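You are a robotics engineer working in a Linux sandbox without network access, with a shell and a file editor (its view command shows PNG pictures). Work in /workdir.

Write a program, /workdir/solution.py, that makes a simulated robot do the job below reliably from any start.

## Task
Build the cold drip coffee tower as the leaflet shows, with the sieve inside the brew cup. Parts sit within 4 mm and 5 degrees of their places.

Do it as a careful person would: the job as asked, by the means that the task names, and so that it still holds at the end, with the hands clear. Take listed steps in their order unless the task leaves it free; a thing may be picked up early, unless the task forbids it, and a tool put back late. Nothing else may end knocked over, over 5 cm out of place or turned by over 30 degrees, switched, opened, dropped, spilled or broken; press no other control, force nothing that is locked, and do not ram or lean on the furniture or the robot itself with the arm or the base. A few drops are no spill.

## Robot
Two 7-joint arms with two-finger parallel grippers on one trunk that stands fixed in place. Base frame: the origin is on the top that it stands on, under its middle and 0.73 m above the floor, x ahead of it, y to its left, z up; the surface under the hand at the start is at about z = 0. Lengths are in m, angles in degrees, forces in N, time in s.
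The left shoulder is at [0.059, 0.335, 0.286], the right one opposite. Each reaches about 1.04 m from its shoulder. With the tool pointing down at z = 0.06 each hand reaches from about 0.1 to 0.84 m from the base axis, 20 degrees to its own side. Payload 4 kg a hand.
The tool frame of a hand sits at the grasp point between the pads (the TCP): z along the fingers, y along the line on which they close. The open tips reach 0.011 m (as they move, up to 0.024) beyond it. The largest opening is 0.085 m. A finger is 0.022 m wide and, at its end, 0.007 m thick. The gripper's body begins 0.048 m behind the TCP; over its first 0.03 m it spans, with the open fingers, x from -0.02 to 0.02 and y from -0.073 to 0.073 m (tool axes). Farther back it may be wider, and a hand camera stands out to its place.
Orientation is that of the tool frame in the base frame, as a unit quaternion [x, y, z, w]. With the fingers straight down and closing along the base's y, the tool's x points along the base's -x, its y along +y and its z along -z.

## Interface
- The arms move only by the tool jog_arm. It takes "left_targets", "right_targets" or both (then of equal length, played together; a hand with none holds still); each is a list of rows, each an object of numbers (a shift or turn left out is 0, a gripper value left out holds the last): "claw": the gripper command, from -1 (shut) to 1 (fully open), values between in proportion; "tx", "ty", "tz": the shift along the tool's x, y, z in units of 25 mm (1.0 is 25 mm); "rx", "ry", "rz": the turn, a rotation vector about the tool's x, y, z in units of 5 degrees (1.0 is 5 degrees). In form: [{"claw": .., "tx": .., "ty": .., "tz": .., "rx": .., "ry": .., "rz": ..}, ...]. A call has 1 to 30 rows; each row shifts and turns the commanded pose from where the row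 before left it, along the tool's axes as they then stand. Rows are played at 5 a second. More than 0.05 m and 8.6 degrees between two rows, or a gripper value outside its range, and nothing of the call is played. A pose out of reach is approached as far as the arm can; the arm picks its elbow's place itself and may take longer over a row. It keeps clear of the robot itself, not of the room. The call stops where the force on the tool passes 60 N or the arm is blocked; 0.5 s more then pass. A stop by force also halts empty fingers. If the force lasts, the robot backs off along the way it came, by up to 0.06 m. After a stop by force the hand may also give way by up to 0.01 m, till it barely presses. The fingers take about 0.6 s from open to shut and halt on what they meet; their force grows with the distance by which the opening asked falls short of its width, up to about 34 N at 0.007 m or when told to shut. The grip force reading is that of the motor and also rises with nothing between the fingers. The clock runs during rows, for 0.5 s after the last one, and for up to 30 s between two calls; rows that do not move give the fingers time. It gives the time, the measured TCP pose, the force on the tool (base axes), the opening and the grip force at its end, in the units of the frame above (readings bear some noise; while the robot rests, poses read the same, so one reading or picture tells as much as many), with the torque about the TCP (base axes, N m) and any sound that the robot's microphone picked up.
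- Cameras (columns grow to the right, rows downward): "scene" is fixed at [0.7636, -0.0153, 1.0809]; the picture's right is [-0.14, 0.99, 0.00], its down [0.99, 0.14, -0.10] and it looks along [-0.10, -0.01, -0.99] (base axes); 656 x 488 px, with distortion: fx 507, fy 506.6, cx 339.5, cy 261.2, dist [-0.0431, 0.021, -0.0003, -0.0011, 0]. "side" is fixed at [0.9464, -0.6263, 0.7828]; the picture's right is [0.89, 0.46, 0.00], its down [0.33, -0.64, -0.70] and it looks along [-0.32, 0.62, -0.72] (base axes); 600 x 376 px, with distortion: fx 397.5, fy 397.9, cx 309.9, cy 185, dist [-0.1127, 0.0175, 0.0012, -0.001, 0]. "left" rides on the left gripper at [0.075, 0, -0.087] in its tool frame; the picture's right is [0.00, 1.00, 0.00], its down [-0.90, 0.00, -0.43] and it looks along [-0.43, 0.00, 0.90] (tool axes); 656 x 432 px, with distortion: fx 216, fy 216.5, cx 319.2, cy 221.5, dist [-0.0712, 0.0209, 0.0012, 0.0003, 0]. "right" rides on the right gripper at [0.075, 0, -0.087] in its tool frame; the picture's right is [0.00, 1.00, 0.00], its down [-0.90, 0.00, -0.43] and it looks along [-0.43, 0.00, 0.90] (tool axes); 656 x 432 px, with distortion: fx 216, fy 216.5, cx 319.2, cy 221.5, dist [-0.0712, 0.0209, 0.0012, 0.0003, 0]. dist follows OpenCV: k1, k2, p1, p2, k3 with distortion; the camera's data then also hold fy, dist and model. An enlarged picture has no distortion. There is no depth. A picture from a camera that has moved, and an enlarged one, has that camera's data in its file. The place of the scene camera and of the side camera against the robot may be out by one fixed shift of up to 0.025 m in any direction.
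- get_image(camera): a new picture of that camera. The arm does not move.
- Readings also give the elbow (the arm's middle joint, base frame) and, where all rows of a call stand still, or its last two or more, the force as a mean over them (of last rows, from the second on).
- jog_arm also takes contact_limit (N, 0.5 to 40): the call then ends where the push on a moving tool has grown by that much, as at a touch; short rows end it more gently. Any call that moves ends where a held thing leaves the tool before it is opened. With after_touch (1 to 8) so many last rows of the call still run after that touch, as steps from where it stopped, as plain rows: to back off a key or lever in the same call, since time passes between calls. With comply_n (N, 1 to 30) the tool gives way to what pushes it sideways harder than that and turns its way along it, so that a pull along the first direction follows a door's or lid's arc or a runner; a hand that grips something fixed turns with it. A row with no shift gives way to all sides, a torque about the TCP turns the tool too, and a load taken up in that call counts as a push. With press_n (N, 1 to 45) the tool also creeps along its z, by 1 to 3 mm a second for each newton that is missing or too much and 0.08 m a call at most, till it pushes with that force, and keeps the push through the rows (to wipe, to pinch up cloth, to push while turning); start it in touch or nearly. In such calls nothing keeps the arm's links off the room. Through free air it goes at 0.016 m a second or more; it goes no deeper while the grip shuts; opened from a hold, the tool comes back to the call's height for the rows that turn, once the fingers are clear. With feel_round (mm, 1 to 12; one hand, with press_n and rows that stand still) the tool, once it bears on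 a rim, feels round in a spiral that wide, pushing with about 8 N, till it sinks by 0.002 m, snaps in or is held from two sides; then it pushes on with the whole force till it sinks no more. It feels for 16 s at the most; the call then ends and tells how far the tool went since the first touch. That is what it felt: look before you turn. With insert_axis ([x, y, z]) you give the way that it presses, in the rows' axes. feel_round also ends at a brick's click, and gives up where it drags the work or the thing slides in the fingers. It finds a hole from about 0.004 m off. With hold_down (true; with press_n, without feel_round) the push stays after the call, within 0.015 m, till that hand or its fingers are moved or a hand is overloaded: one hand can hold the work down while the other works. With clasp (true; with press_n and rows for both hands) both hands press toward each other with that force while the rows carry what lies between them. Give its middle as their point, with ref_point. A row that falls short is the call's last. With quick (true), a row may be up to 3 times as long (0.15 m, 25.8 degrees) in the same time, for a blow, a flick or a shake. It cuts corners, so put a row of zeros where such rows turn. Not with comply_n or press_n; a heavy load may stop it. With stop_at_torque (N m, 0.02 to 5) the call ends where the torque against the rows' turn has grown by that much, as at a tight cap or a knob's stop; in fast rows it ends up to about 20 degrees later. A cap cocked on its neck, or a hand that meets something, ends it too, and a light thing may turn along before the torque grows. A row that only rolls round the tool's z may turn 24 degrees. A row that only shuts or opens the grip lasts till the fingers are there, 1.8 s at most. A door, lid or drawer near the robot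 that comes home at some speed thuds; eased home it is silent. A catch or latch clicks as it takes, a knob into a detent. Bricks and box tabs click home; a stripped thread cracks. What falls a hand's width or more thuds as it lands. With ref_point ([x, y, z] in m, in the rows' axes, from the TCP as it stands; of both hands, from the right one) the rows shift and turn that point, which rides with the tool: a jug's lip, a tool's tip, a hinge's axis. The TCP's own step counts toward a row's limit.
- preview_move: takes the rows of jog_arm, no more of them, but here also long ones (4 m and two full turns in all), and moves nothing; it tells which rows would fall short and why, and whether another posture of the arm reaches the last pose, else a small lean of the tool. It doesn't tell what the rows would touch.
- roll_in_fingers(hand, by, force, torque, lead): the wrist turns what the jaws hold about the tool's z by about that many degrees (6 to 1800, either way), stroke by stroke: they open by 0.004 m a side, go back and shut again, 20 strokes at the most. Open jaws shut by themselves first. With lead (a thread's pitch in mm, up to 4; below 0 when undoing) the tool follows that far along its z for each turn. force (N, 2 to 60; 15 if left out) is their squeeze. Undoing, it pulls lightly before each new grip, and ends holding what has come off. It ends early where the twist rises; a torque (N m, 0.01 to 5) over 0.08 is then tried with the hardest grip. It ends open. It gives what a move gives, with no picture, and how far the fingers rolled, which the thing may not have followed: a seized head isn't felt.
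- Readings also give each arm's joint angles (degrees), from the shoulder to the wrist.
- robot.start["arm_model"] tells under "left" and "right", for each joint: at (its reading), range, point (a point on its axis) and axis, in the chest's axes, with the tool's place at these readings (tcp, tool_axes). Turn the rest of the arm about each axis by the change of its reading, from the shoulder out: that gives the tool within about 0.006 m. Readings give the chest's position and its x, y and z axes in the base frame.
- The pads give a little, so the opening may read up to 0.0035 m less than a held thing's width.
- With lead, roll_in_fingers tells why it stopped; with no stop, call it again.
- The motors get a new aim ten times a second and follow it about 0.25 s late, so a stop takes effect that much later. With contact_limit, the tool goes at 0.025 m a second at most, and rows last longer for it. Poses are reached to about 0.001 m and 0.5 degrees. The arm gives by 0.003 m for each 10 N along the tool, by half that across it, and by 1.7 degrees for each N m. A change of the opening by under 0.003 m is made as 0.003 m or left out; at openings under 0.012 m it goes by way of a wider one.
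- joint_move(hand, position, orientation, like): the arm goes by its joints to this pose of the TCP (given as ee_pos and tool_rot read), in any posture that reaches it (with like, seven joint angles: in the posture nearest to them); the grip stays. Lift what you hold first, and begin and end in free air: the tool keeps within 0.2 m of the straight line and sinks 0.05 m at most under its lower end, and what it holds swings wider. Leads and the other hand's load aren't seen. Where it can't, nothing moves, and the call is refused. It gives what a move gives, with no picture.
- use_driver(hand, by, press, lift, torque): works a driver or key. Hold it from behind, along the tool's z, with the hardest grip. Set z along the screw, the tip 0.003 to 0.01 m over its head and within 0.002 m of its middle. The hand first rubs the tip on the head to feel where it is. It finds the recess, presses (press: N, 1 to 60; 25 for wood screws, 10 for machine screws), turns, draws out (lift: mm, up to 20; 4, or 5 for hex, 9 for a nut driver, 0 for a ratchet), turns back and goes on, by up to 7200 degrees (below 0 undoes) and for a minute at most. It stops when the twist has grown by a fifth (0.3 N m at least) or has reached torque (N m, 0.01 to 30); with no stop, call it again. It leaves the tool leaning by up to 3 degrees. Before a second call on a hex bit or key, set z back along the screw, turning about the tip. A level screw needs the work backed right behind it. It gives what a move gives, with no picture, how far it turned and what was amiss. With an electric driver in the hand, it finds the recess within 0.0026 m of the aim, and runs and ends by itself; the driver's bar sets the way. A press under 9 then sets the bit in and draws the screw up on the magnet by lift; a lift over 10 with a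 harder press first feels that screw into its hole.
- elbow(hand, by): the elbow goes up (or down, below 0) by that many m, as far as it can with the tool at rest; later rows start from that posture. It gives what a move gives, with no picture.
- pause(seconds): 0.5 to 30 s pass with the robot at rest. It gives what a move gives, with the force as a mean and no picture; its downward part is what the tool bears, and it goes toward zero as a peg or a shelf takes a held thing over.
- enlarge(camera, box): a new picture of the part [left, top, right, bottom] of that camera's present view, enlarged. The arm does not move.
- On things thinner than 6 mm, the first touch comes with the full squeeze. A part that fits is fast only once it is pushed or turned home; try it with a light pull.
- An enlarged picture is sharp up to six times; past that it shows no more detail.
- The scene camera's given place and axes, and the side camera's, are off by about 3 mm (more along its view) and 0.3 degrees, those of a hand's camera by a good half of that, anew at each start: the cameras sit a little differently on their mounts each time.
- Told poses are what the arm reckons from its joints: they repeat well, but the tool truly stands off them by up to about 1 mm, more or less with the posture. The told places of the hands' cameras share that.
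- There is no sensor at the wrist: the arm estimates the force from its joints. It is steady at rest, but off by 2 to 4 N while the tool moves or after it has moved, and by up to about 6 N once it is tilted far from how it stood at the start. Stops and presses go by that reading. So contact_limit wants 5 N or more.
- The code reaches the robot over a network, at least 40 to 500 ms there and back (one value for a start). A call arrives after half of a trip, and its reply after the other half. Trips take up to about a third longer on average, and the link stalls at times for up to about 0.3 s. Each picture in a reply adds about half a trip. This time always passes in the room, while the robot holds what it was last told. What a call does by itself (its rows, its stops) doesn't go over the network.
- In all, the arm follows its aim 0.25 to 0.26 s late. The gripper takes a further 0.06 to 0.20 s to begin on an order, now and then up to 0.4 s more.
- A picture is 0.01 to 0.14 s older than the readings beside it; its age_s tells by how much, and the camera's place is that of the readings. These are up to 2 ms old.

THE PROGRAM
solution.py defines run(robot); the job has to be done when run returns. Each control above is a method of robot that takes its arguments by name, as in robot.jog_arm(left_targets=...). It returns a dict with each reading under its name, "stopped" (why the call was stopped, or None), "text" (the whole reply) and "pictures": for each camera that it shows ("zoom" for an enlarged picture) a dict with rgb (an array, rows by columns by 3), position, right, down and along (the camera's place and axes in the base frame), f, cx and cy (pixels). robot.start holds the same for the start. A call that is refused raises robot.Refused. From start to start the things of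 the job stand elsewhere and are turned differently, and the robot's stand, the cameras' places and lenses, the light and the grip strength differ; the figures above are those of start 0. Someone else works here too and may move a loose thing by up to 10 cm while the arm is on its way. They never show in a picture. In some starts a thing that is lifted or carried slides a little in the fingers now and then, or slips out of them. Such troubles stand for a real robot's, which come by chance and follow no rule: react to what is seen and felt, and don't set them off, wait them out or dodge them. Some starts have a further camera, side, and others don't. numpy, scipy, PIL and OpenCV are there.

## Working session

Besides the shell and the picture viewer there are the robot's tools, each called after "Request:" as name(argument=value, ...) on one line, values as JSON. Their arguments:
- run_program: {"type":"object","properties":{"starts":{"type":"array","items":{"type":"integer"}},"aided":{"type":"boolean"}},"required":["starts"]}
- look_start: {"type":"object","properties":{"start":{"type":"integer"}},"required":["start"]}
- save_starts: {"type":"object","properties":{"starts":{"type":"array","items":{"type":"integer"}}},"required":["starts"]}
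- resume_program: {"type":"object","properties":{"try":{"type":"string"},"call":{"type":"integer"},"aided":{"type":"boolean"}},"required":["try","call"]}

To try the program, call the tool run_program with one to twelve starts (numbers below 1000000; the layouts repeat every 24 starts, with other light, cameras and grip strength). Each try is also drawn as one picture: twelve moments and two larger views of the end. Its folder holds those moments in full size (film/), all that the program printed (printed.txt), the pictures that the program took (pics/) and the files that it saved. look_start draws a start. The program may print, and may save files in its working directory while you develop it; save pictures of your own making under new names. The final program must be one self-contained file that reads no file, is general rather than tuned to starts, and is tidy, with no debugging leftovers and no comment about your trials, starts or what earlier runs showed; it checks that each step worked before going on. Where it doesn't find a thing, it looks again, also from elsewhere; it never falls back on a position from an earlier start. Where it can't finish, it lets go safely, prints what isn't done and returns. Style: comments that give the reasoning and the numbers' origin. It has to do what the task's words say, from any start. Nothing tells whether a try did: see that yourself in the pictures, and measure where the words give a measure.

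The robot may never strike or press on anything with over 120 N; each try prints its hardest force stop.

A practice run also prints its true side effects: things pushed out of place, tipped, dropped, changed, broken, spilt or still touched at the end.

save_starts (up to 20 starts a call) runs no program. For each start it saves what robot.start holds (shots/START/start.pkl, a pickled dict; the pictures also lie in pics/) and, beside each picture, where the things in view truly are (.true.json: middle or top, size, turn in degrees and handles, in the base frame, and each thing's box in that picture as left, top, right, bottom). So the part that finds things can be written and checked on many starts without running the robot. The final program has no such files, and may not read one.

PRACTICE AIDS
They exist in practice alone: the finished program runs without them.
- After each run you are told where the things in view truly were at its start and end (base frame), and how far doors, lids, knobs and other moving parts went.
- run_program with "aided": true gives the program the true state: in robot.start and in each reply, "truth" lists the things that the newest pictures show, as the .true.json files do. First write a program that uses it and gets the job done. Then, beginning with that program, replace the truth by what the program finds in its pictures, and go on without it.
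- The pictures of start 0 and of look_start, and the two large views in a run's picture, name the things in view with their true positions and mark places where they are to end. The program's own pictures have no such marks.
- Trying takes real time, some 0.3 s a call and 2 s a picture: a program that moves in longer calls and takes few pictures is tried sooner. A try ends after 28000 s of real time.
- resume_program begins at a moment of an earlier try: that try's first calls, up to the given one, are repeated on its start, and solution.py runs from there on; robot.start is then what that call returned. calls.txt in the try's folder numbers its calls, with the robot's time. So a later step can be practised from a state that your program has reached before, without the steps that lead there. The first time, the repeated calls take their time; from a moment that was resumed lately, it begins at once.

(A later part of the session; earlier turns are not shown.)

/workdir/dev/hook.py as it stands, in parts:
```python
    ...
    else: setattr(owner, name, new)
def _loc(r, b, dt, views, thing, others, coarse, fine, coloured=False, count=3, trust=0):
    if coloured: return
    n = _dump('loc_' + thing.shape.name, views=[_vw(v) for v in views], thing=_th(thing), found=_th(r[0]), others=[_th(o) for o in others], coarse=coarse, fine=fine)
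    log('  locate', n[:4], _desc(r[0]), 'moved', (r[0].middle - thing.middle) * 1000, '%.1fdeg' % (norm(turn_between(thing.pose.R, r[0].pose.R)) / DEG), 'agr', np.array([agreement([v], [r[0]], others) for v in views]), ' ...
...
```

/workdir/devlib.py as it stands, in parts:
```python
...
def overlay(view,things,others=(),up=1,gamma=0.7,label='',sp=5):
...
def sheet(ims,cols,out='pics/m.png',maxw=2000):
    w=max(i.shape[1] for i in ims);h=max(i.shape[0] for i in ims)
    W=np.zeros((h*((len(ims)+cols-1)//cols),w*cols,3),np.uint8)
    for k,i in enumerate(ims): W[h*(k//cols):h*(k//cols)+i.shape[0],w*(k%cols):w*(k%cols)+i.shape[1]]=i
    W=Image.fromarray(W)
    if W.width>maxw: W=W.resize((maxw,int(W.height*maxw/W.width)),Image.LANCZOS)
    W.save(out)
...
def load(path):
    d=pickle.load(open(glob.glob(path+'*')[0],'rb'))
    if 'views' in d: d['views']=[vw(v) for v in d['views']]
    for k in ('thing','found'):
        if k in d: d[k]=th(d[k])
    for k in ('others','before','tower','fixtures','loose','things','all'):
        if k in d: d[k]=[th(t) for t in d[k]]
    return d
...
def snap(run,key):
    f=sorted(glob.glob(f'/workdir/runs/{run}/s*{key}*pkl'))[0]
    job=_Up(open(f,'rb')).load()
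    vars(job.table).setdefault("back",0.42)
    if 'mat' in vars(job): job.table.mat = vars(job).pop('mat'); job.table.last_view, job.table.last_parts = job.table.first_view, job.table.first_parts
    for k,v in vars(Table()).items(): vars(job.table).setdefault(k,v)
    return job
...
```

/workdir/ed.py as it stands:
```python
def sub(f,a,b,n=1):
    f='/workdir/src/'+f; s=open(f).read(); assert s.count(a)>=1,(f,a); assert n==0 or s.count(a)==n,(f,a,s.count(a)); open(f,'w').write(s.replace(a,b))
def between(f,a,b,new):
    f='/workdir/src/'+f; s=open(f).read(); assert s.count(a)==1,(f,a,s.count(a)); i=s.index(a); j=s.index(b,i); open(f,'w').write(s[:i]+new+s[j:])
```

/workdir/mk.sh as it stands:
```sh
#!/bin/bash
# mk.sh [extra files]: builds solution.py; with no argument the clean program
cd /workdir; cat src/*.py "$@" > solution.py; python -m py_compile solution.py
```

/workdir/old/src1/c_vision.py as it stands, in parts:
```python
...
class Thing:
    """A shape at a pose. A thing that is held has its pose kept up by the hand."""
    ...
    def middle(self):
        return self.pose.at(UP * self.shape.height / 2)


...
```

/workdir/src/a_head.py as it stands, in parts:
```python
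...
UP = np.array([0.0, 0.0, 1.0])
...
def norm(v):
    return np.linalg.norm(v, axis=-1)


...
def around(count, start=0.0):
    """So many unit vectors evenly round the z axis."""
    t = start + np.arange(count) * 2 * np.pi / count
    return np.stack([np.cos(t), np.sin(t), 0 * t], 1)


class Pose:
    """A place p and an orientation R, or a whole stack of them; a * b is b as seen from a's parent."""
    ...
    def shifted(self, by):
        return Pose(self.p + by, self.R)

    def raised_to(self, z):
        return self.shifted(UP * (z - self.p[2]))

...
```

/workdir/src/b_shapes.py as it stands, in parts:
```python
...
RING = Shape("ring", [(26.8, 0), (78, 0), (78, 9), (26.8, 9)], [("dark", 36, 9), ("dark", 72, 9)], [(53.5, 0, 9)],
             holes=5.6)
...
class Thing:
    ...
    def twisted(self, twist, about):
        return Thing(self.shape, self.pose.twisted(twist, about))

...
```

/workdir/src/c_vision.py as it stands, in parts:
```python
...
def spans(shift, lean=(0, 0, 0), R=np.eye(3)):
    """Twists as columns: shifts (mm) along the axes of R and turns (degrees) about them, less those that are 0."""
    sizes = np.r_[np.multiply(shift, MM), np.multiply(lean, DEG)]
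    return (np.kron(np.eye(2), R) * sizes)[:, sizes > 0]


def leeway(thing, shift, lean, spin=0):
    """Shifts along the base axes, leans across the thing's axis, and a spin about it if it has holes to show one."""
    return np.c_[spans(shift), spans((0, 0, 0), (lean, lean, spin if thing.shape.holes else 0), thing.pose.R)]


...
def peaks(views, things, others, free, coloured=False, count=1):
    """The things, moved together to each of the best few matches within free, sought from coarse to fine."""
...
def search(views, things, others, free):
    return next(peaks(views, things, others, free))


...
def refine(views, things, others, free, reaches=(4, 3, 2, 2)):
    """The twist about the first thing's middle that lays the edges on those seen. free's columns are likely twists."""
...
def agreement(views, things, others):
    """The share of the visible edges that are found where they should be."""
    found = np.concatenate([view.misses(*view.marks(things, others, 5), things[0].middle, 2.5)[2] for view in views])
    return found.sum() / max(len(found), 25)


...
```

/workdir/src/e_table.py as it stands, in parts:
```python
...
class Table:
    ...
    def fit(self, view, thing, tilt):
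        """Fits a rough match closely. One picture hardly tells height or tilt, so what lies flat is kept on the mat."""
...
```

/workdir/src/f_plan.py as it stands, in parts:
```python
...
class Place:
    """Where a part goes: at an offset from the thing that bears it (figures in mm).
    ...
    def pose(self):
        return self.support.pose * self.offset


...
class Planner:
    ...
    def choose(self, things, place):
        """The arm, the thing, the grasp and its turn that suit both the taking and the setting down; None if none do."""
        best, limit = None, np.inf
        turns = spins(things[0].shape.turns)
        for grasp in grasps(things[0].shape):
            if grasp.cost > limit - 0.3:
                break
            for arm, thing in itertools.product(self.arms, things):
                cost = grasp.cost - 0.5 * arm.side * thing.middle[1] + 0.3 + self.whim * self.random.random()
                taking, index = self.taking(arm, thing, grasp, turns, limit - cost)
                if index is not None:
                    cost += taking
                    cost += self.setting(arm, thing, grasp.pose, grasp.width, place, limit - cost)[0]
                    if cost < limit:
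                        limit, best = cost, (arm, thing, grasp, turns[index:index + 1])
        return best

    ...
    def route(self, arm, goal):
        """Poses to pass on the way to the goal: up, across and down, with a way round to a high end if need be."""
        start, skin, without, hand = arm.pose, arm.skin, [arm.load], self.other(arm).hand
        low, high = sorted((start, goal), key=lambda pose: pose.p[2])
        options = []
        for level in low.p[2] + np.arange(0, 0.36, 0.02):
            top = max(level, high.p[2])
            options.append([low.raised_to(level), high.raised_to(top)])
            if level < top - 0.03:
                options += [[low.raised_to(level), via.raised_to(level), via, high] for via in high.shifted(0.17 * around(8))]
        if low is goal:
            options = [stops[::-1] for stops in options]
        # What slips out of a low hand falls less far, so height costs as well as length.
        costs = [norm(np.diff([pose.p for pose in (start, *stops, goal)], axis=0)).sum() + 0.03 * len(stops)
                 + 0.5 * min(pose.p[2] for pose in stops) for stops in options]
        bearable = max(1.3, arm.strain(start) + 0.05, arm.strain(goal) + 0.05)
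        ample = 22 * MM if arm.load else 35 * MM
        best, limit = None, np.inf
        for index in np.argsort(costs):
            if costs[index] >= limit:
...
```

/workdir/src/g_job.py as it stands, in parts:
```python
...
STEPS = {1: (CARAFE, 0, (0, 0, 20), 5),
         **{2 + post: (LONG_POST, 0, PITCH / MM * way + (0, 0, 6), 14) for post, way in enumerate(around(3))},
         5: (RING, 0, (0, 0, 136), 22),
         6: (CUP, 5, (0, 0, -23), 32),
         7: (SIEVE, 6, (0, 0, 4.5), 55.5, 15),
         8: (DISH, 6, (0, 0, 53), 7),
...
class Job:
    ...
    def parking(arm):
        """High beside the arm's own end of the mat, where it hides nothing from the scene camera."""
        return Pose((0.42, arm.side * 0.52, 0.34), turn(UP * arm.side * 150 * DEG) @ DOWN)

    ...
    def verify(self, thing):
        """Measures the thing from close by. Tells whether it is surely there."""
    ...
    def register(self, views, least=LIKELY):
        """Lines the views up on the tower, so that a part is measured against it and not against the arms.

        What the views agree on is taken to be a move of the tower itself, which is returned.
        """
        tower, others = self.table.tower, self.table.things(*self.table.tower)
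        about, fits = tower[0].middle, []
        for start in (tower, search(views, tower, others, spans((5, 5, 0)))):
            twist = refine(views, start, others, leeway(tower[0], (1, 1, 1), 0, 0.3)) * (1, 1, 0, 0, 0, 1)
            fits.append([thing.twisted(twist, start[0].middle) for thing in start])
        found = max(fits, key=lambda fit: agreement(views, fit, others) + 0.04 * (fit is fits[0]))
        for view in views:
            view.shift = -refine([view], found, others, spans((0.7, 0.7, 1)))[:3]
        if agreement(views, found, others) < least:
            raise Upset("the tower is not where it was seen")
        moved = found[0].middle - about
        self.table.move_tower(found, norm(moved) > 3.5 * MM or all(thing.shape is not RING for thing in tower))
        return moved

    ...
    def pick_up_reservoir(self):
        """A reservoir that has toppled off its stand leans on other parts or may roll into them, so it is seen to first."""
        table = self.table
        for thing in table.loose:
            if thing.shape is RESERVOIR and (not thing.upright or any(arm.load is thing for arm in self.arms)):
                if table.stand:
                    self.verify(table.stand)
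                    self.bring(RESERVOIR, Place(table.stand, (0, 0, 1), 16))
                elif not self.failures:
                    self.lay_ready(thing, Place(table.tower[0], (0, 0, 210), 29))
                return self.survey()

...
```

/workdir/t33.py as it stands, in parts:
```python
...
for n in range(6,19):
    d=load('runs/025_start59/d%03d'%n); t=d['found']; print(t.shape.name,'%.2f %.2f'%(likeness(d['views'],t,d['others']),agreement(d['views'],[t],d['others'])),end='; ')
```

View /workdir/pics/m.png

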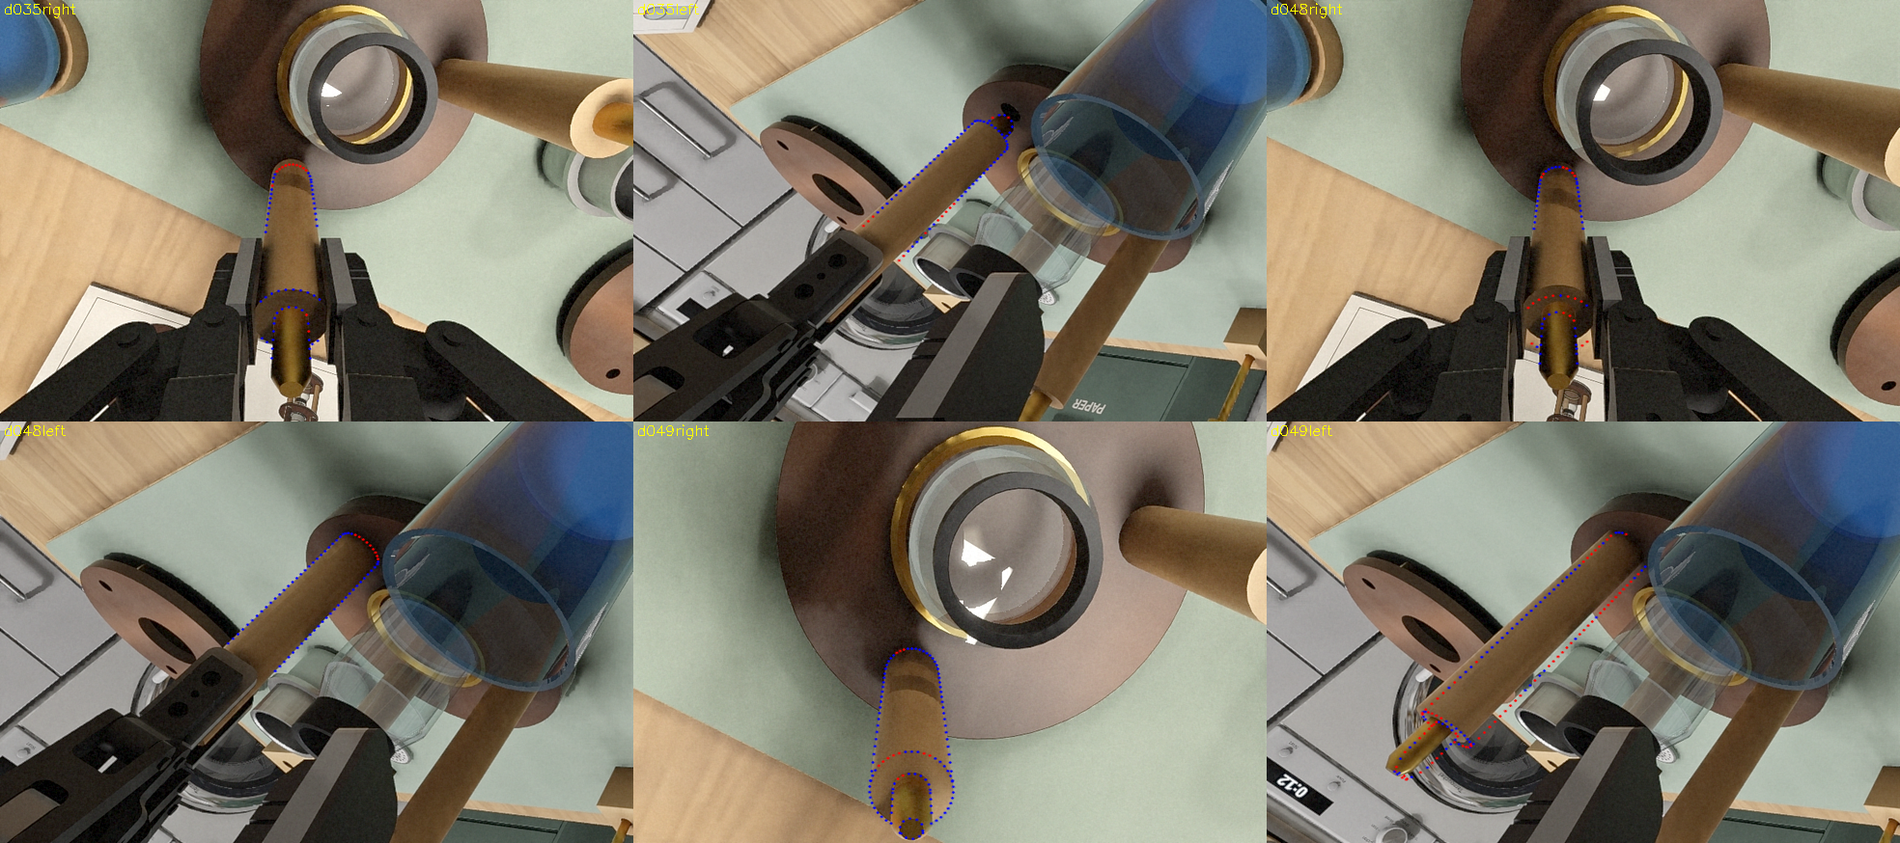

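```bash
cd /workdir && cat src/c_vision.py
```

```text
# ---------------------------------------------------------------- seeing

DIRECTIONS = 8  # an edge's direction is told in steps of 22.5 degrees
MAT = 8 * MM  # about the level of the mat's top; the hands' cameras measure it
COLOURS = ("dark", "light", "grey", "brass", "blue", "black")


class Camera:
    """What is learnt about one camera: how it sits off its told place, and the mat's colour in it."""

    def __init__(self, robot, name):
        self.robot, self.name, self.lens = robot, name, robot.start["pictures"][name]
        self.size = np.array(self.lens["rgb"].shape[1::-1])
        self.error = np.zeros(6)  # shift and turn in the camera's own axes
        self.offset = np.zeros(3)  # shift in the base axes
        self.mat = None

    def look(self, eye, points=None, hands=()):
        """A view from the told pose eye that frames the points, or the whole picture."""
        low, high = np.zeros(2), self.size
        if points is not None:
            q = eye.shifted(self.offset).local(points)
            rays = np.clip(q[:, :2] / np.maximum(q[:, 2:], 0.02), -2, 2)
            square = dot(rays, rays)[:, None]
            k1, k2 = self.lens.get("dist", (0, 0))[:2]
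            pixels = rays * (1 + k1 * square + k2 * square ** 2) * self.lens["f"] + (self.lens["cx"], self.lens["cy"])
            low, high = np.clip(pixels.min(0), 0, self.size), np.clip(pixels.max(0), 0, self.size)
            # Past six times there is no more detail, and a square frame keeps the scale moderate.
            half = np.minimum(max(np.max(high - low), self.size[0] / 6), self.size) / 2
            middle = np.clip((low + high) / 2, half, self.size - half)
            low, high = middle - half, middle + half
        box = [int(value) for value in (*low, *high)]
        picture = self.robot.enlarge(camera=self.name, box=box)["pictures"]["zoom"]
        # A hand camera's told place is off the arm's by a shift that does not turn with the hand, so the arm's is used.
        return View(dict(picture, position=eye.p), self, hands)


class View:
    """An enlarged picture, which has no distortion, with the hands that may stand in front of things in it."""

    def __init__(self, picture, camera, hands=()):
        self.camera, self.hands = camera, list(hands)
        self.told = camera_pose(picture)
        self.shift = np.zeros(3)  # what this one picture is off by
        self.f, self.centre = picture["f"], np.array([picture["cx"], picture["cy"]])
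        self.rgb = np.asarray(picture["rgb"], np.float32) / 255
        self.size = np.array(self.rgb.shape[1::-1])
        # The root evens out the contrast between the dark and the bright parts.
        self.tone = cv2.GaussianBlur(np.sqrt(self.rgb + 0.01), (0, 0), 0.8)
        self.layers_at = {}

    @property
    def pose(self):
        error = self.camera.error
        return (self.told * Pose(error[:3], turn(error[3:]))).shifted(self.camera.offset + self.shift)

    def project(self, points):
        q = self.pose.local(points)
        return q[..., :2] / np.maximum(q[..., 2:], 1e-3) * self.f + self.centre

    def slopes(self, points, about):
        """Pixels that each point moves for a shift along each base axis and a turn about that point: N x 2 x 6."""
        pose = self.pose
        q = pose.local(points)
        depth = np.maximum(q[:, 2], 1e-3)[:, None, None]
        shifts = self.f / depth * (pose.R.T[None, :2] - q[:, :2, None] / depth * pose.R[:, 2])
        return np.concatenate([shifts, np.cross((points - about)[:, None], shifts)], 2)

    def scale(self, point):
        """Pixels per metre at that point."""
        return self.f / np.maximum(self.pose.local(point)[..., 2], 0.03)

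    def on_level(self, pixels, z):
        """Where the rays through these pixels meet the level z."""
        pose = self.pose
        rays = np.c_[(pixels - self.centre) / self.f, np.ones(len(pixels))] @ pose.R.T
        return pose.p + rays * ((z - pose.p[2]) / np.minimum(rays[:, 2], -1e-3))[:, None]

    def frames(self, points):
        pixels = self.project(points)
        return np.all((pixels > 3) & (pixels < self.size - 4), -1)

    def shows(self, points, blockers=()):
        return self.frames(points) & in_sight(points, self.pose.p, list(blockers) + self.hands)

    def marks(self, things, others, spacing):
        """Points and tangents along the visible edges of the things, so many pixels apart, or less on thin ones."""
        points, tangents = [], []
        for thing in things:
            step = min(spacing / self.scale(thing.middle), thing.shape.radius / 4)
            own = thing.shape.edges(thing.pose.local(self.pose.p), step)
            points.append(thing.pose.at(own[0]))
            tangents.append(own[1] @ thing.pose.R.T)
        points, tangents = np.concatenate(points), np.concatenate(tangents)
        seen = self.shows(points, list(things) + list(others))
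        return points[seen], tangents[seen]

    def normals(self, points, tangents):
        along = unit(np.einsum("nij,nj->ni", self.slopes(points, points)[..., :3], tangents))
        return along[:, ::-1] * (1, -1)

    def layers(self, shrink):
        """Maps from 0 to 1, made so many times smaller: one for each edge direction, then one for each colour."""
        if shrink not in self.layers_at:
            tone, rgb = (cv2.resize(image, None, fx=1 / shrink, fy=1 / shrink, interpolation=cv2.INTER_AREA)
                         for image in (self.tone, self.rgb))
            gx, gy = (cv2.Sobel(tone, cv2.CV_32F, *order) / 8 for order in ((1, 0), (0, 1)))
            c, s = (gx * gx - gy * gy).mean(2), 2 * (gx * gy).mean(2)
            power = np.hypot(c, s) + 1e-12
            strength = power / (power + (0.006 + 3 * np.median(power) ** 0.5) ** 2)
            maps = []
            for twice in np.arange(DIRECTIONS) * 2 * np.pi / DIRECTIONS:
                facing = np.maximum((c * np.cos(twice) + s * np.sin(twice)) / power, 0)
                maps.append(cv2.GaussianBlur((strength * facing ** 2).astype(np.float32), (0, 0), 0.7))
            # A blank border takes the points that a shift moves out of the picture.
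            maps = np.stack(maps + colour_maps(rgb, self.camera.mat))
            self.layers_at[shrink] = np.pad(maps, ((0, 0), (1, 1), (1, 1)))
        return self.layers_at[shrink]

    def nearest_edges(self, pixels, normals, reach):
        """How many normals' lengths away the best edge within reach lies, and how clear it is, from 0 to 1."""
        if len(pixels) == 0:
            return np.zeros(0), np.zeros(0)
        offsets = np.arange(-reach - 1, reach + 1.01, 0.5)
        line = pixels[:, None] + offsets[None, :, None] * normals[:, None]
        across = 0
        for side in (-1.2, 0, 1.2):
            at = (line + side * normals[:, None, ::-1] * (1, -1)).astype(np.float32)
            across = across + cv2.remap(self.tone, at[..., 0], at[..., 1], cv2.INTER_LINEAR,
                                        borderMode=cv2.BORDER_REPLICATE) / 3
        slope = np.sqrt(((across[:, 2:] - across[:, :-2]) ** 2).mean(2))
        before, here, after = slope[:, :-2], slope[:, 1:-1], slope[:, 2:]
        grain = 0.004 + 2 * np.percentile(slope, 10)
        clear = here ** 2 / (here ** 2 + grain ** 2) * ((here > before) & (here >= after))
        best = np.argmax(clear * np.sqrt(here) * np.exp(-(offsets[2:-2] / reach) ** 2 * 1.5), 1)
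        pick = np.arange(len(pixels)), best
        bend = np.minimum(before[pick] - 2 * here[pick] + after[pick], -1e-9)
        return offsets[2:-2][best] + np.clip(0.25 * (before[pick] - after[pick]) / bend, -0.25, 0.25), clear[pick]

    def misses(self, points, tangents, about, reach):
        """For edge points: the steps to the real edge, their slopes for a twist, and a weight that spares outliers.

        A step is a pixel, or 0.3 mm where that is more: no size here is known more closely.
        """
        normals = self.normals(points, tangents)
        step = np.maximum(self.scale(points) * 0.3 * MM, 1)[:, None]
        miss, clear = self.nearest_edges(self.project(points), normals * step, reach)
        slopes = np.einsum("ni,nij->nj", normals / step, self.slopes(points, about))
        return miss, slopes, clear * np.maximum(1 - (miss / reach) ** 2, 0) ** 2


def in_sight(points, eye, blockers):
    seen = np.ones(len(points), bool)
    for blocker in blockers:
        seen[seen] = ~blocker.blocks(points[seen], eye)
    return seen


def camera_pose(picture):
    axes = np.stack([picture[key] for key in ("right", "down", "along")], 1)
    return Pose(picture["position"], Rotation.from_matrix(axes).as_matrix())


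def tints(rgb):
    """Log ratios of red and of blue to green, and log brightness: the first two hardly change with the light's strength."""
    logs = np.log(rgb + 0.03)
    return logs[..., 0] - logs[..., 1], logs[..., 2] - logs[..., 1], logs.max(-1)


def find_mat(view):
    """The mat's colour, and points all over it. It is the one large, pale green thing within the arms' reach."""
    rgb = cv2.GaussianBlur(view.rgb, (0, 0), 1.5)
    points = view.on_level(np.argwhere(np.ones(rgb.shape[:2]))[:, ::-1], MAT).reshape(rgb.shape)
    red, blue, bright = tints(rgb)
    # A warm or cold light trades red for blue and leaves their sum alone: -0.16 on the mat, 0 on grey. Wood is redder.
    green = (red + blue < -0.08) & (red < 0.05) & (blue < 0) & (bright > np.log(0.25))
    green &= (np.abs(points[..., 0] - 0.6) < 0.35) & (np.abs(points[..., 1]) < 0.75)
    green = cv2.morphologyEx(green.astype(np.uint8), cv2.MORPH_OPEN, np.ones((3, 3)))
    count, labels, stats, _ = cv2.connectedComponentsWithStats(green)
    if count < 2:
        raise Trouble("the mat is not in sight")
    areas = stats[1:, cv2.CC_STAT_AREA]
    mat = np.isin(labels, 1 + np.flatnonzero(areas > 0.15 * areas.max()))
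    return np.median(rgb[mat], 0), points[mat]


def colour_maps(rgb, mat):
    """How much each pixel looks like each of COLOURS, taken against the mat so that cast and exposure drop out."""
    def above(value, limit, width):
        return np.clip((value - limit) / width + 0.5, 0, 1)

    red, blue, bright = (here - there for here, there in zip(tints(cv2.GaussianBlur(rgb, (0, 0), 0.6)), tints(mat)))
    # Measured (warm, pink): steel and china (-0.04, 0.16), light wood (0.3 to 0.8, 0.05), dark wood (0.1 to 0.6, 0.25).
    warm, pink = red - blue, red + blue
    dim = above(-bright, 0.45, 0.4)
    light = above(warm, 0.17, 0.12) * above(-pink, -0.17, 0.08)
    grey = above(pink, 0.08, 0.06) * above(-np.abs(warm + 0.03), -0.13, 0.1) * above(bright, -0.9, 0.3)
    maps = dict(dark=np.maximum(above(pink, 0.16, 0.06) * above(warm, 0.04, 0.08), above(warm, 0.1, 0.12) * dim),
                light=light, grey=grey, brass=np.maximum(light, grey), blue=above(-warm, 0.17, 0.16), black=dim)
    return [maps[name].astype(np.float32) for name in COLOURS]


class Template:
    """What things at about these poses look like in one view, to be scored at many twists."""

    def __init__(self, view, things, others, blur, coloured=False):
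        about = things[0].middle
        shrink = max(1.0, round(2 * blur * view.scale(about)) / 2)
        self.layers = view.layers(shrink)
        points, tangents = view.marks(things, others, 3 * shrink)
        normals = view.normals(points, tangents)
        self.layer = np.round(np.arctan2(normals[:, 1], normals[:, 0]) / np.pi * DIRECTIONS).astype(int) % DIRECTIONS
        self.count, self.weights = len(points), np.zeros(0)
        if coloured:
            spots, colours, self.weights = self.paint(view, things, others)
            points, self.layer = np.r_[points, spots], np.r_[self.layer, DIRECTIONS + colours]
        # The points as (column, row, 1) times their depth, which a small twist changes in proportion.
        lens = np.r_[np.c_[np.eye(2) * view.f, view.centre + 0.5 + shrink] / shrink, [UP]] @ view.pose.R.T
        self.points = (lens @ (points - view.pose.p).T).astype(np.float32)
        self.slopes = np.concatenate(np.broadcast_arrays(lens[:, None], np.cross(points - about, lens[:, None])), 2)

    @staticmethod
    def paint(view, things, others):
        """The first thing's visible spots of colour, their colours' numbers, and weights that average them."""
        thing = things[0]
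        spots = thing.pose.at(np.concatenate([r * around(10) + UP * z for _, r, z in thing.shape.paint]))
        colours = np.repeat([COLOURS.index(colour) for colour, _, _ in thing.shape.paint], 10)
        seen = view.shows(spots, [*things, *others])
        spots, colours, weights = spots[seen], colours[seen], np.full(seen.sum(), 1 / max(seen.sum(), 1))
        if thing.shape is RESERVOIR and seen.any():
            # Its glass is full of false edges; but nothing else is blue, so blue just outside it speaks against a pose.
            halo = thing.surroundings(9 * MM)[::3]
            rays = halo[:, None] + unit(view.pose.p - halo)[:, None] * np.arange(-100, 100, 5)[:, None] * MM
            halo = halo[thing.gap(rays).min(1) > 4 * MM]
            against = np.full(len(halo), -2 / max(len(halo), 1))
            return np.r_[spots, halo], np.r_[colours, [colours[0]] * len(halo)].astype(int), np.r_[weights, against]
        return spots, colours, weights

    def shares(self, twists):
        """For each twist, from 0 to 1: the share of the edges that are there, and how well the colours suit."""
        x, y, depth = self.points[:, None] + twists.astype(np.float32) @ np.swapaxes(self.slopes, 1, 2).astype(np.float32)
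        height, width = self.layers.shape[1:]
        values = self.layers[self.layer, np.clip(y / depth, 0, height - 1).astype(np.int32),
                             np.clip(x / depth, 0, width - 1).astype(np.int32)]
        colours = np.maximum(values[:, self.count:] @ self.weights, 0) if len(self.weights) else np.ones(len(twists))
        return values[:, :self.count].sum(1) / max(self.count, 12), 0.3 + 0.7 * colours

    def scores(self, twists):
        return np.concatenate([np.prod(self.shares(twists[first:first + 4000]), 0) for first in range(0, len(twists), 4000)])


def spans(shift, lean=(0, 0, 0), R=np.eye(3)):
    """Twists as columns: shifts (mm) along the axes of R and turns (degrees) about them, less those that are 0."""
    sizes = np.r_[np.multiply(shift, MM), np.multiply(lean, DEG)]
    return (np.kron(np.eye(2), R) * sizes)[:, sizes > 0]


def leeway(thing, shift, lean, spin=0):
    """Shifts along the base axes, leans across the thing's axis, and a spin about it if it has holes to show one."""
    return np.c_[spans(shift), spans((0, 0, 0), (lean, lean, spin if thing.shape.holes else 0), thing.pose.R)]


def lattice(free, step, size, most=np.inf):
    """Twists up to each column of free, spaced so that a thing of that size moves by step from one to the next."""
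    lengths = norm(free[:3].T) + size * norm(free[3:].T)
    counts = np.minimum(np.round(lengths / step), most).astype(int)
    lines = [np.arange(-count, count + 1) * step / length for count, length in zip(counts, lengths)]
    return np.stack(np.meshgrid(*lines), -1).reshape(-1, len(lines)) @ free.T


def peaks(views, things, others, free, coloured=False, count=1):
    """The things, moved together to each of the best few matches within free, sought from coarse to fine."""
    size = things[0].shape.bound

    def apart(twists):
        return norm(twists[:, :3]) + size * norm(twists[:, 3:])

    def rate(templates, twists):  # of equal matches the nearest wins
        return sum(template.scores(twists) * template.count ** 0.5 for template in templates) - 1e-3 * apart(twists)

    coarse = min(2.4 * MM, size / 18, apart(free.T).max() / 3)
    while np.prod(2 * np.round(apart(free.T) / coarse) + 1) > 30000:
        coarse *= 1.1
    twists = lattice(free, coarse, size)
    scores = rate([Template(view, things, others, coarse, coloured) for view in views], twists)
    for _ in range(count):
        best = twists[np.argmax(scores)]
        scores[apart(twists - best) < 3.5 * coarse] = -1
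        found, blur = things, coarse
        while True:
            found = [thing.twisted(best, found[0].middle) for thing in found]
            if blur < 0.7 * MM:
                break
            blur *= 0.6
            templates = [Template(view, found, others, blur, coloured) for view in views]
            best, steps = np.zeros(6), lattice(free, blur, size, 1)
            for _ in range(3):
                best = best + steps[np.argmax(rate(templates, best + steps))]
        yield found


def search(views, things, others, free):
    return next(peaks(views, things, others, free))


def spun(views, things, others):
    """The things, turned together about the first one's axis to where its three holes match best."""
    first = things[0]
    options = [[thing.twisted(np.r_[0, 0, 0, first.pose.axis * spin * DEG], first.middle) for thing in things]
               for spin in range(-60, 60, 2)]
    return max(options, key=lambda option: sum(Template(view, option, others, MM).scores(np.zeros((1, 6)))[0] for view in views))


def refine(views, things, others, free, reaches=(4, 3, 2, 2)):
    """The twist about the first thing's middle that lays the edges on those seen. free's columns are likely twists."""
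    about = things[0].middle
    marks = [view.marks(things, others, 5) for view in views]
    amounts = np.zeros(free.shape[1])
    for reach in reaches:
        move = Pose(np.zeros(3)).twisted(free @ amounts, about)
        normal, right = np.eye(len(amounts)), -amounts
        for view, (points, tangents) in zip(views, marks):
            miss, slopes, weights = view.misses(move.at(points), tangents @ move.R.T, about, reach)
            weighted = (slopes @ free).T * discounted(weights)
            normal, right = normal + weighted @ slopes @ free, right + weighted @ miss
        amounts = amounts + np.linalg.solve(normal, right)
    return free @ amounts


def discounted(weights):
    """Points along one outline err together, so a view counts as 30 independent points of 0.5 px at the most."""
    return weights * min(1, 30 / max(weights.sum(), 1)) / 0.5 ** 2


def agreement(views, things, others):
    """The share of the visible edges that are found where they should be."""
    found = np.concatenate([view.misses(*view.marks(things, others, 5), things[0].middle, 2.5)[2] for view in views])
    return found.sum() / max(len(found), 25)


def locate(views, thing, others, coarse, fine, coloured=False, count=3, trust=0.04):
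    """The thing as it fits the views best, sought within coarse and then fitted within fine, and its agreement.

    Unless another pose agrees better by more than trust, it is taken to be about where it was expected.
    """
    fits = []
    for start, in [[thing], *peaks(views, [thing], others, coarse, coloured, count)]:
        found = start.twisted(refine(views, [start], others, fine), start.middle)
        fits.append((found, agreement(views, [found], others)))
    return max(fits, key=lambda fit: fit[1] + trust * (fit is fits[0]))


def right_way_round(views, thing, others):
    """The lying thing, or the same end for end: its long body fits either way, so its brass tip has to tell."""
    def evidence(one):
        r, z = one.shape.tip
        spots = one.pose.at(np.concatenate([r * around(12) + UP * (z + along * MM) for along in (-2, 0, 2)]))
        total = 0
        for view in views:
            column, row = view.project(spots[view.shows(spots, [one, *others])]).round().astype(int).T + 1
            # Gleams leave about 0.7 of a real tip yellow, and a hidden one counts neither way.
            total += np.sum(view.layers(1.0)[DIRECTIONS + COLOURS.index("light"), row, column] - 0.4)
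        return total

    return max(thing, thing.reversed(), key=evidence) if thing.shape.tip else thing


def calibrate(views, thing, free):
    """Fits a hand camera's error, and the thing's pose, to views of it from several sides.

    The camera is told to within about 2.5 mm and 0.2 degrees, and the arm adds some tenths of a mm at each posture.
    """
    camera, about = views[0].camera, thing.middle
    mount, wobble = np.diag([2.5 * MM] * 3 + [0.2 * DEG] * 3), 0.4 * MM
    count = free.shape[1]
    amounts = np.zeros(count + 6 + 3 * len(views))
    for step, reach in enumerate((2, 5, 3, 2, 2)):
        now = thing.twisted(free @ amounts[:count], about)
        normal, right = np.eye(len(amounts)), -amounts
        for index, view in enumerate(views):
            own = slice(count + 6 + 3 * index, count + 9 + 3 * index)
            view.shift = wobble * amounts[own]
            points, tangents = view.marks([now], (), 5)
            miss, slopes, weights = view.misses(points, tangents, about, reach)
            eye, shift = view.pose, slopes[:, :3]
            if step == 0:  # too far out as yet to tell which edge is which, so the match as a whole leads
                miss = shift @ (search([view], [now], (), spans((10, 10, 0)))[0].middle - now.middle)
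                weights = np.ones(len(miss))
            rows = np.zeros((len(miss), len(amounts)))
            rows[:, :count] = slopes @ free
            rows[:, count:count + 6] = -np.c_[shift @ eye.R, np.cross(points - eye.p, shift) @ eye.R] @ mount
            rows[:, own] = -shift * wobble
            weighted = rows.T * discounted(weights)
            normal, right = normal + weighted @ rows, right + weighted @ miss
        amounts = amounts + np.linalg.solve(normal, right)
        camera.error = mount @ amounts[count:count + 6]
    return thing.twisted(free @ amounts[:count], about)
```

```bash
cd /workdir && grep calibrate runs/029_start144/log.txt | cut -c1-230; cat > t45.py <<'E'
from devlib import *
d=load('runs/029_start144/d035')
tower=d['others'][:4]; others=d['others'][4:]+[d['found']]
print([t.shape.name for t in tower])
v=d['views'][1]; ims=[overlay(v,tower,others,label='as is')]
print(agreement([v],tower,others))
s=search([v],tower,others,spans((4,4,0)))
print((s[0].middle-tower[0].middle)*1000, agreement([v],s,others))
for pr in (0.7,1.5,3):
    tw=refine([v],tower,others,spans((pr,pr,pr)),(6,4,3,2)); f=[t.twisted(tw,tower[0].middle) for t in tower]; print(pr,tw[:3]*1000,agreement([v],f,others))
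ims.append(overlay(v,f,others)); sheet(ims,2)
E
python t45.py
```

```text
  36.6 calibrate left base [550.2 -23.5   8.1] tilt 0.0 [-1.09 -2.4  -2.12] [-0.13 -0.    0.05] [0.88 0.94 0.91 0.92] [-0.24 -0.06  0.2 ] [ 0.12  0.16 -0.2 ] [ 0.09 -0.06 -0.06] [ 0.04 -0.03  0.06]
  64.3 calibrate right base [549.8 -23.9   8. ] tilt 0.0 [-1.01 -0.71 -1.69] [-0.16  0.16  0.08] [0.84 0.93 0.87 0.85] [0.12 0.08 0.17] [-0.07  0.02 -0.2 ] [-0.01  0.07 -0.02] [-0.03 -0.17  0.06]
['base', 'carafe', 'long post', 'long post']
0.4276740640170457
[-2.6667 -1.0133  0.    ] 0.6838675641996533
0.7 [ 0.0647 -1.2348 -0.6231] 0.40459082177269623
1.5 [ 0.6687 -2.8977 -1.4336] 0.42071325177871527
3 [ 0.8893 -3.4659 -1.7182] 0.43425181186861717
```

View /workdir/pics/m.png

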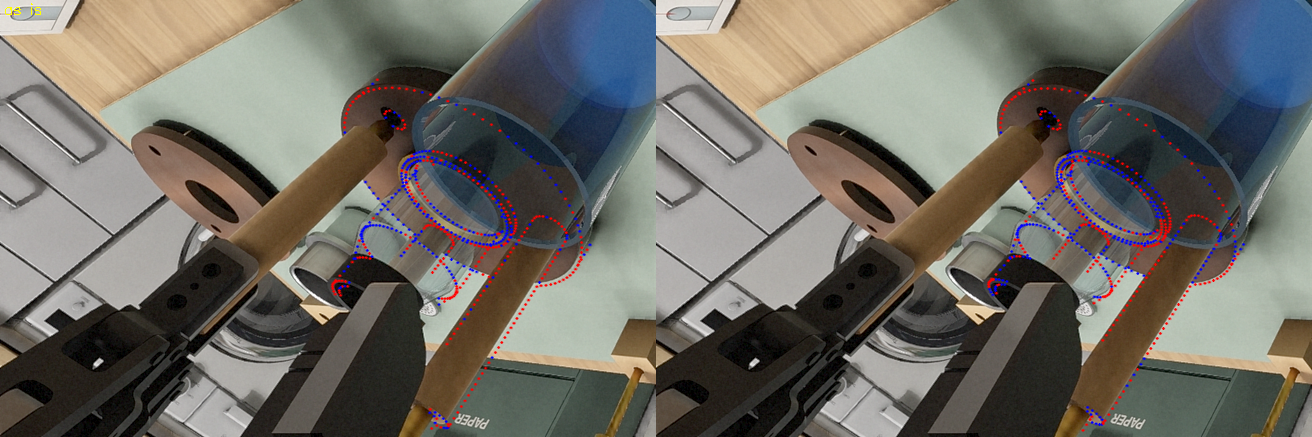

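```bash
cd /workdir && cat > e1.py <<'E'
from ed import *
between('c_vision.py','def locate(views','def right_way_round','''def locate_together(views, things, others, coarse, fine, coloured=False, count=3, trust=0.04):
    """The things as they fit the views best, sought within coarse and then fitted within fine, and their agreement.

    Unless another pose agrees better by more than trust, they are taken to be about where they were expected.
    """
    fits = []
    for start in [things, *peaks(views, things, others, coarse, coloured, count)]:
        twist = refine(views, start, others, fine)
        found = [thing.twisted(twist, start[0].middle) for thing in start]
        fits.append((found, agreement(views, found, others)))
    return max(fits, key=lambda fit: fit[1] + trust * (fit is fits[0]))


def locate(views, thing, *rest, **options):
    (found,), value = locate_together(views, [thing], *rest, **options)
    return found, value


''')
between('g_job.py','        about, fits = tower[0].middle, []','        if agreement(views, found, others) < least','''        about = tower[0].middle
        found, _ = locate_together(views, tower, others, spans((5, 5, 0)), leeway(tower[0], (1, 1, 1), 0, 0.3), count=1)
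        found = [Thing(thing.shape, thing.pose.raised_to(known.pose.p[2])) for thing, known in zip(found, tower)]
        for view in views:
            # A hand that is tilted far may be half a degree off its told pose, which makes 3 mm at the tower.
            across = spans((4, 4, 0), R=view.pose.R)
            seen, _ = locate_together([view], found, others, across, spans((0.7, 0.7, 1)), count=1, trust=0.06)
            view.shift = found[0].middle - seen[0].middle
''')
sub('f_plan.py','''                cost = grasp.cost - 0.5 * arm.side * thing.middle[1] + 0.3 + self.whim * self.random.random()
''','''                beyond = max(arm.side * (self.table.foot - thing.middle)[1], 0)  # the arm would lie across the tower
                cost = grasp.cost + 0.5 * beyond + 30 * beyond ** 2 + 0.3 + self.whim * self.random.random()
''')
sub('f_plan.py','''up, across and down, with a way round to a high end if need be."""''','''up, across and down, with a way round at either end if need be."""''')
sub('f_plan.py','''            if level < top - 0.03:
                options += [[low.raised_to(level), via.raised_to(level), via, high] for via in high.shifted(0.17 * around(8))]
''','''            if level < top - 0.03:
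                vias = [*high.shifted(0.17 * around(8)), *Pose(low.p + 0.12 * around(8), low.R).shifted(UP * (top - low.p[2]))]
                options += [[low.raised_to(level), via.raised_to(level), via, high] for via in vias]
''')
E
python e1.py; cat > t46.py <<'E'
from devlib import *
job=snap('029_start155',617); t=job.table; arm=job.arms[0]; P=job.plan
t0=time.time(); print([np.round(s.p,3) for s in P.route(arm,job.parking(arm))],time.time()-t0)
job=snap('029_start155',594); t=job.table; P=job.plan
ring=[x for x in t.loose if x.shape is RING][0]; place=Place(t.seated[0],*STEPS[12][2:]); print(P.choose([ring],place)[0].name)
E
python t46.py; cat > t47.py <<'E'
from devlib import *
import random
random.seed(1)
fs=sorted(glob.glob('runs/029_*/d*_loc_*.pkl')); random.shuffle(fs); fs=['runs/029_start144/d035_','runs/029_start144/d041_']+fs[:260]
n=0;big=0;T=0
for f in fs:
    d=load(f[:-4] if f.endswith('pkl') else f); V=d['views']
    if len(V)!=2 or V[0].camera.name==V[1].camera.name or not np.any(V[0].shift): continue
    tower=[x for x in d['others'] if norm((x.middle-d['others'][0].middle)[:2])<0.07]; others=[x for x in d['others'] if x not in tower]+[d['thing']]
    for v in V:
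        old=v.shift; a0=agreement([v],tower,others); v.shift=np.zeros(3); t0=time.time()
        seen,a1=locate_together([v],tower,others,spans((4,4,0),R=v.pose.R),spans((.7,.7,1)),count=1,trust=.06); T+=time.time()-t0
        new=tower[0].middle-seen[0].middle; n+=1
        if norm(new-old)>0.0008: big+=1; print(f[9:36],v.camera.name,np.round(old*1000,1),np.round(new*1000,1),'%.2f %.2f'%(a0,a1))
print(n,big,T/n)
E
python t47.py
```

```text
[array([ 0.499, -0.201,  0.153]), array([ 0.499, -0.081,  0.153]), array([ 0.499, -0.081,  0.34 ]), array([0.42, 0.52, 0.34]), array([0.42, 0.52, 0.34])] 0.06992006301879883
right
start144/d035_ left [-0.3  0.1  0.1] [2.2 1.2 0.3] 0.43 0.69
start144/d041_ left [-0.4  0.2  0.2] [2.  1.  0.3] 0.41 0.68
start144/d031_loc_long_post left [ 0.5  0.5 -0.4] [ 1.4  0.6 -0.4] 0.59 0.71
start144/d046_loc_long_post left [-0.2  0.4  0.3] [2.1 1.3 0.2] 0.41 0.71
start130/d056_loc_short_pos left [-0.  -0.   0.9] [ 0.3  2.  -0.3] 0.57 0.87
start148/d083_loc_short_pos left [-0.1  0.   0.1] [-1.3  0.6  1. ] 0.50 0.70
start133/d071_loc_short_pos left [-0.3 -0.1  0.3] [-0.4 -0.   2.4] 0.44 0.76
start144/d040_loc_long_post left [0.1 1.2 0.6] [2.  1.2 0.3] 0.41 0.70
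start148/d032_loc_long_post left [-0.7  0.  -0.3] [-2.   0.2 -0.4] 0.49 0.71
start144/d041_loc_long_post left [-0.4  0.2  0.2] [2.  1.  0.3] 0.41 0.68
start155/d069_loc_short_pos right [0.3 1.1 0.1] [0.4 0.7 1.4] 0.48 0.70
start133/d047_loc_dish.pkl left [-0.7  0.   0.1] [-1.3 -0.3  0.5] 0.48 0.66
start144/d049_loc_long_post left [-0.4  0.1  0.1] [1.9 1.3 0. ] 0.42 0.69
start144/d036_loc_long_post left [-0.3  0.2  0.1] [2.5 0.9 0.1] 0.42 0.69
start137/d056_loc_short_pos left [0.1 0.3 1.3] [-0.2  1.5 -0.2] 0.60 0.73
start144/d035_loc_long_post left [-0.3  0.1  0.1] [2.2 1.2 0.3] 0.43 0.69
start144/d070_loc_sieve.pkl right [-0.8  0.  -0.2] [-1.4  0.1  0.7] 0.51 0.81
start144/d069_loc_sieve.pkl right [-0.2 -0.   0. ] [-1.8  0.   0.9] 0.40 0.79
start144/d034_loc_long_post left [0.5 1.2 0.5] [2.1 1.1 0.3] 0.46 0.71
start155/d070_loc_short_pos right [0.5 0.8 0.2] [0.6 0.6 1.5] 0.49 0.71
326 20 0.22102104666774258
```

```bash
cd /workdir && cat > e1.py <<'E'
from ed import *
sub('g_job.py','count=1, trust=0.06)','count=1, trust=0.08)')
sub('g_job.py','''                    self.verify(table.stand)
''','''                    self.verify(table.stand)
                    table.stand.pose = Pose(table.stand.pose.p).raised_to(table.level)
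''')
E
python e1.py; sed -i 's/^def _loc(r, b, dt, views, thing, others, coarse, fine, coloured=False, count=3, trust=0):/def _loc(r, b, dt, views, thing, others, coarse, fine, coloured=False, count=3, trust=0):/' dev/hook.py; ./mk.sh dev/hook.py; du -sh runs; df -h . | tail -1; cat > ok.py <<'E'
# ok.py : paste-free check from the last TRUTH of a run is not possible; this checks a pasted end line
E
rm ok.py; ls runs/029_start130 | grep -v pkl
```

```text
6.3G	runs
/dev/vda        252G  8.4G   73G  11% /
calls.txt
film
film.png
log.txt
pics
printed.txt
solution.py
```

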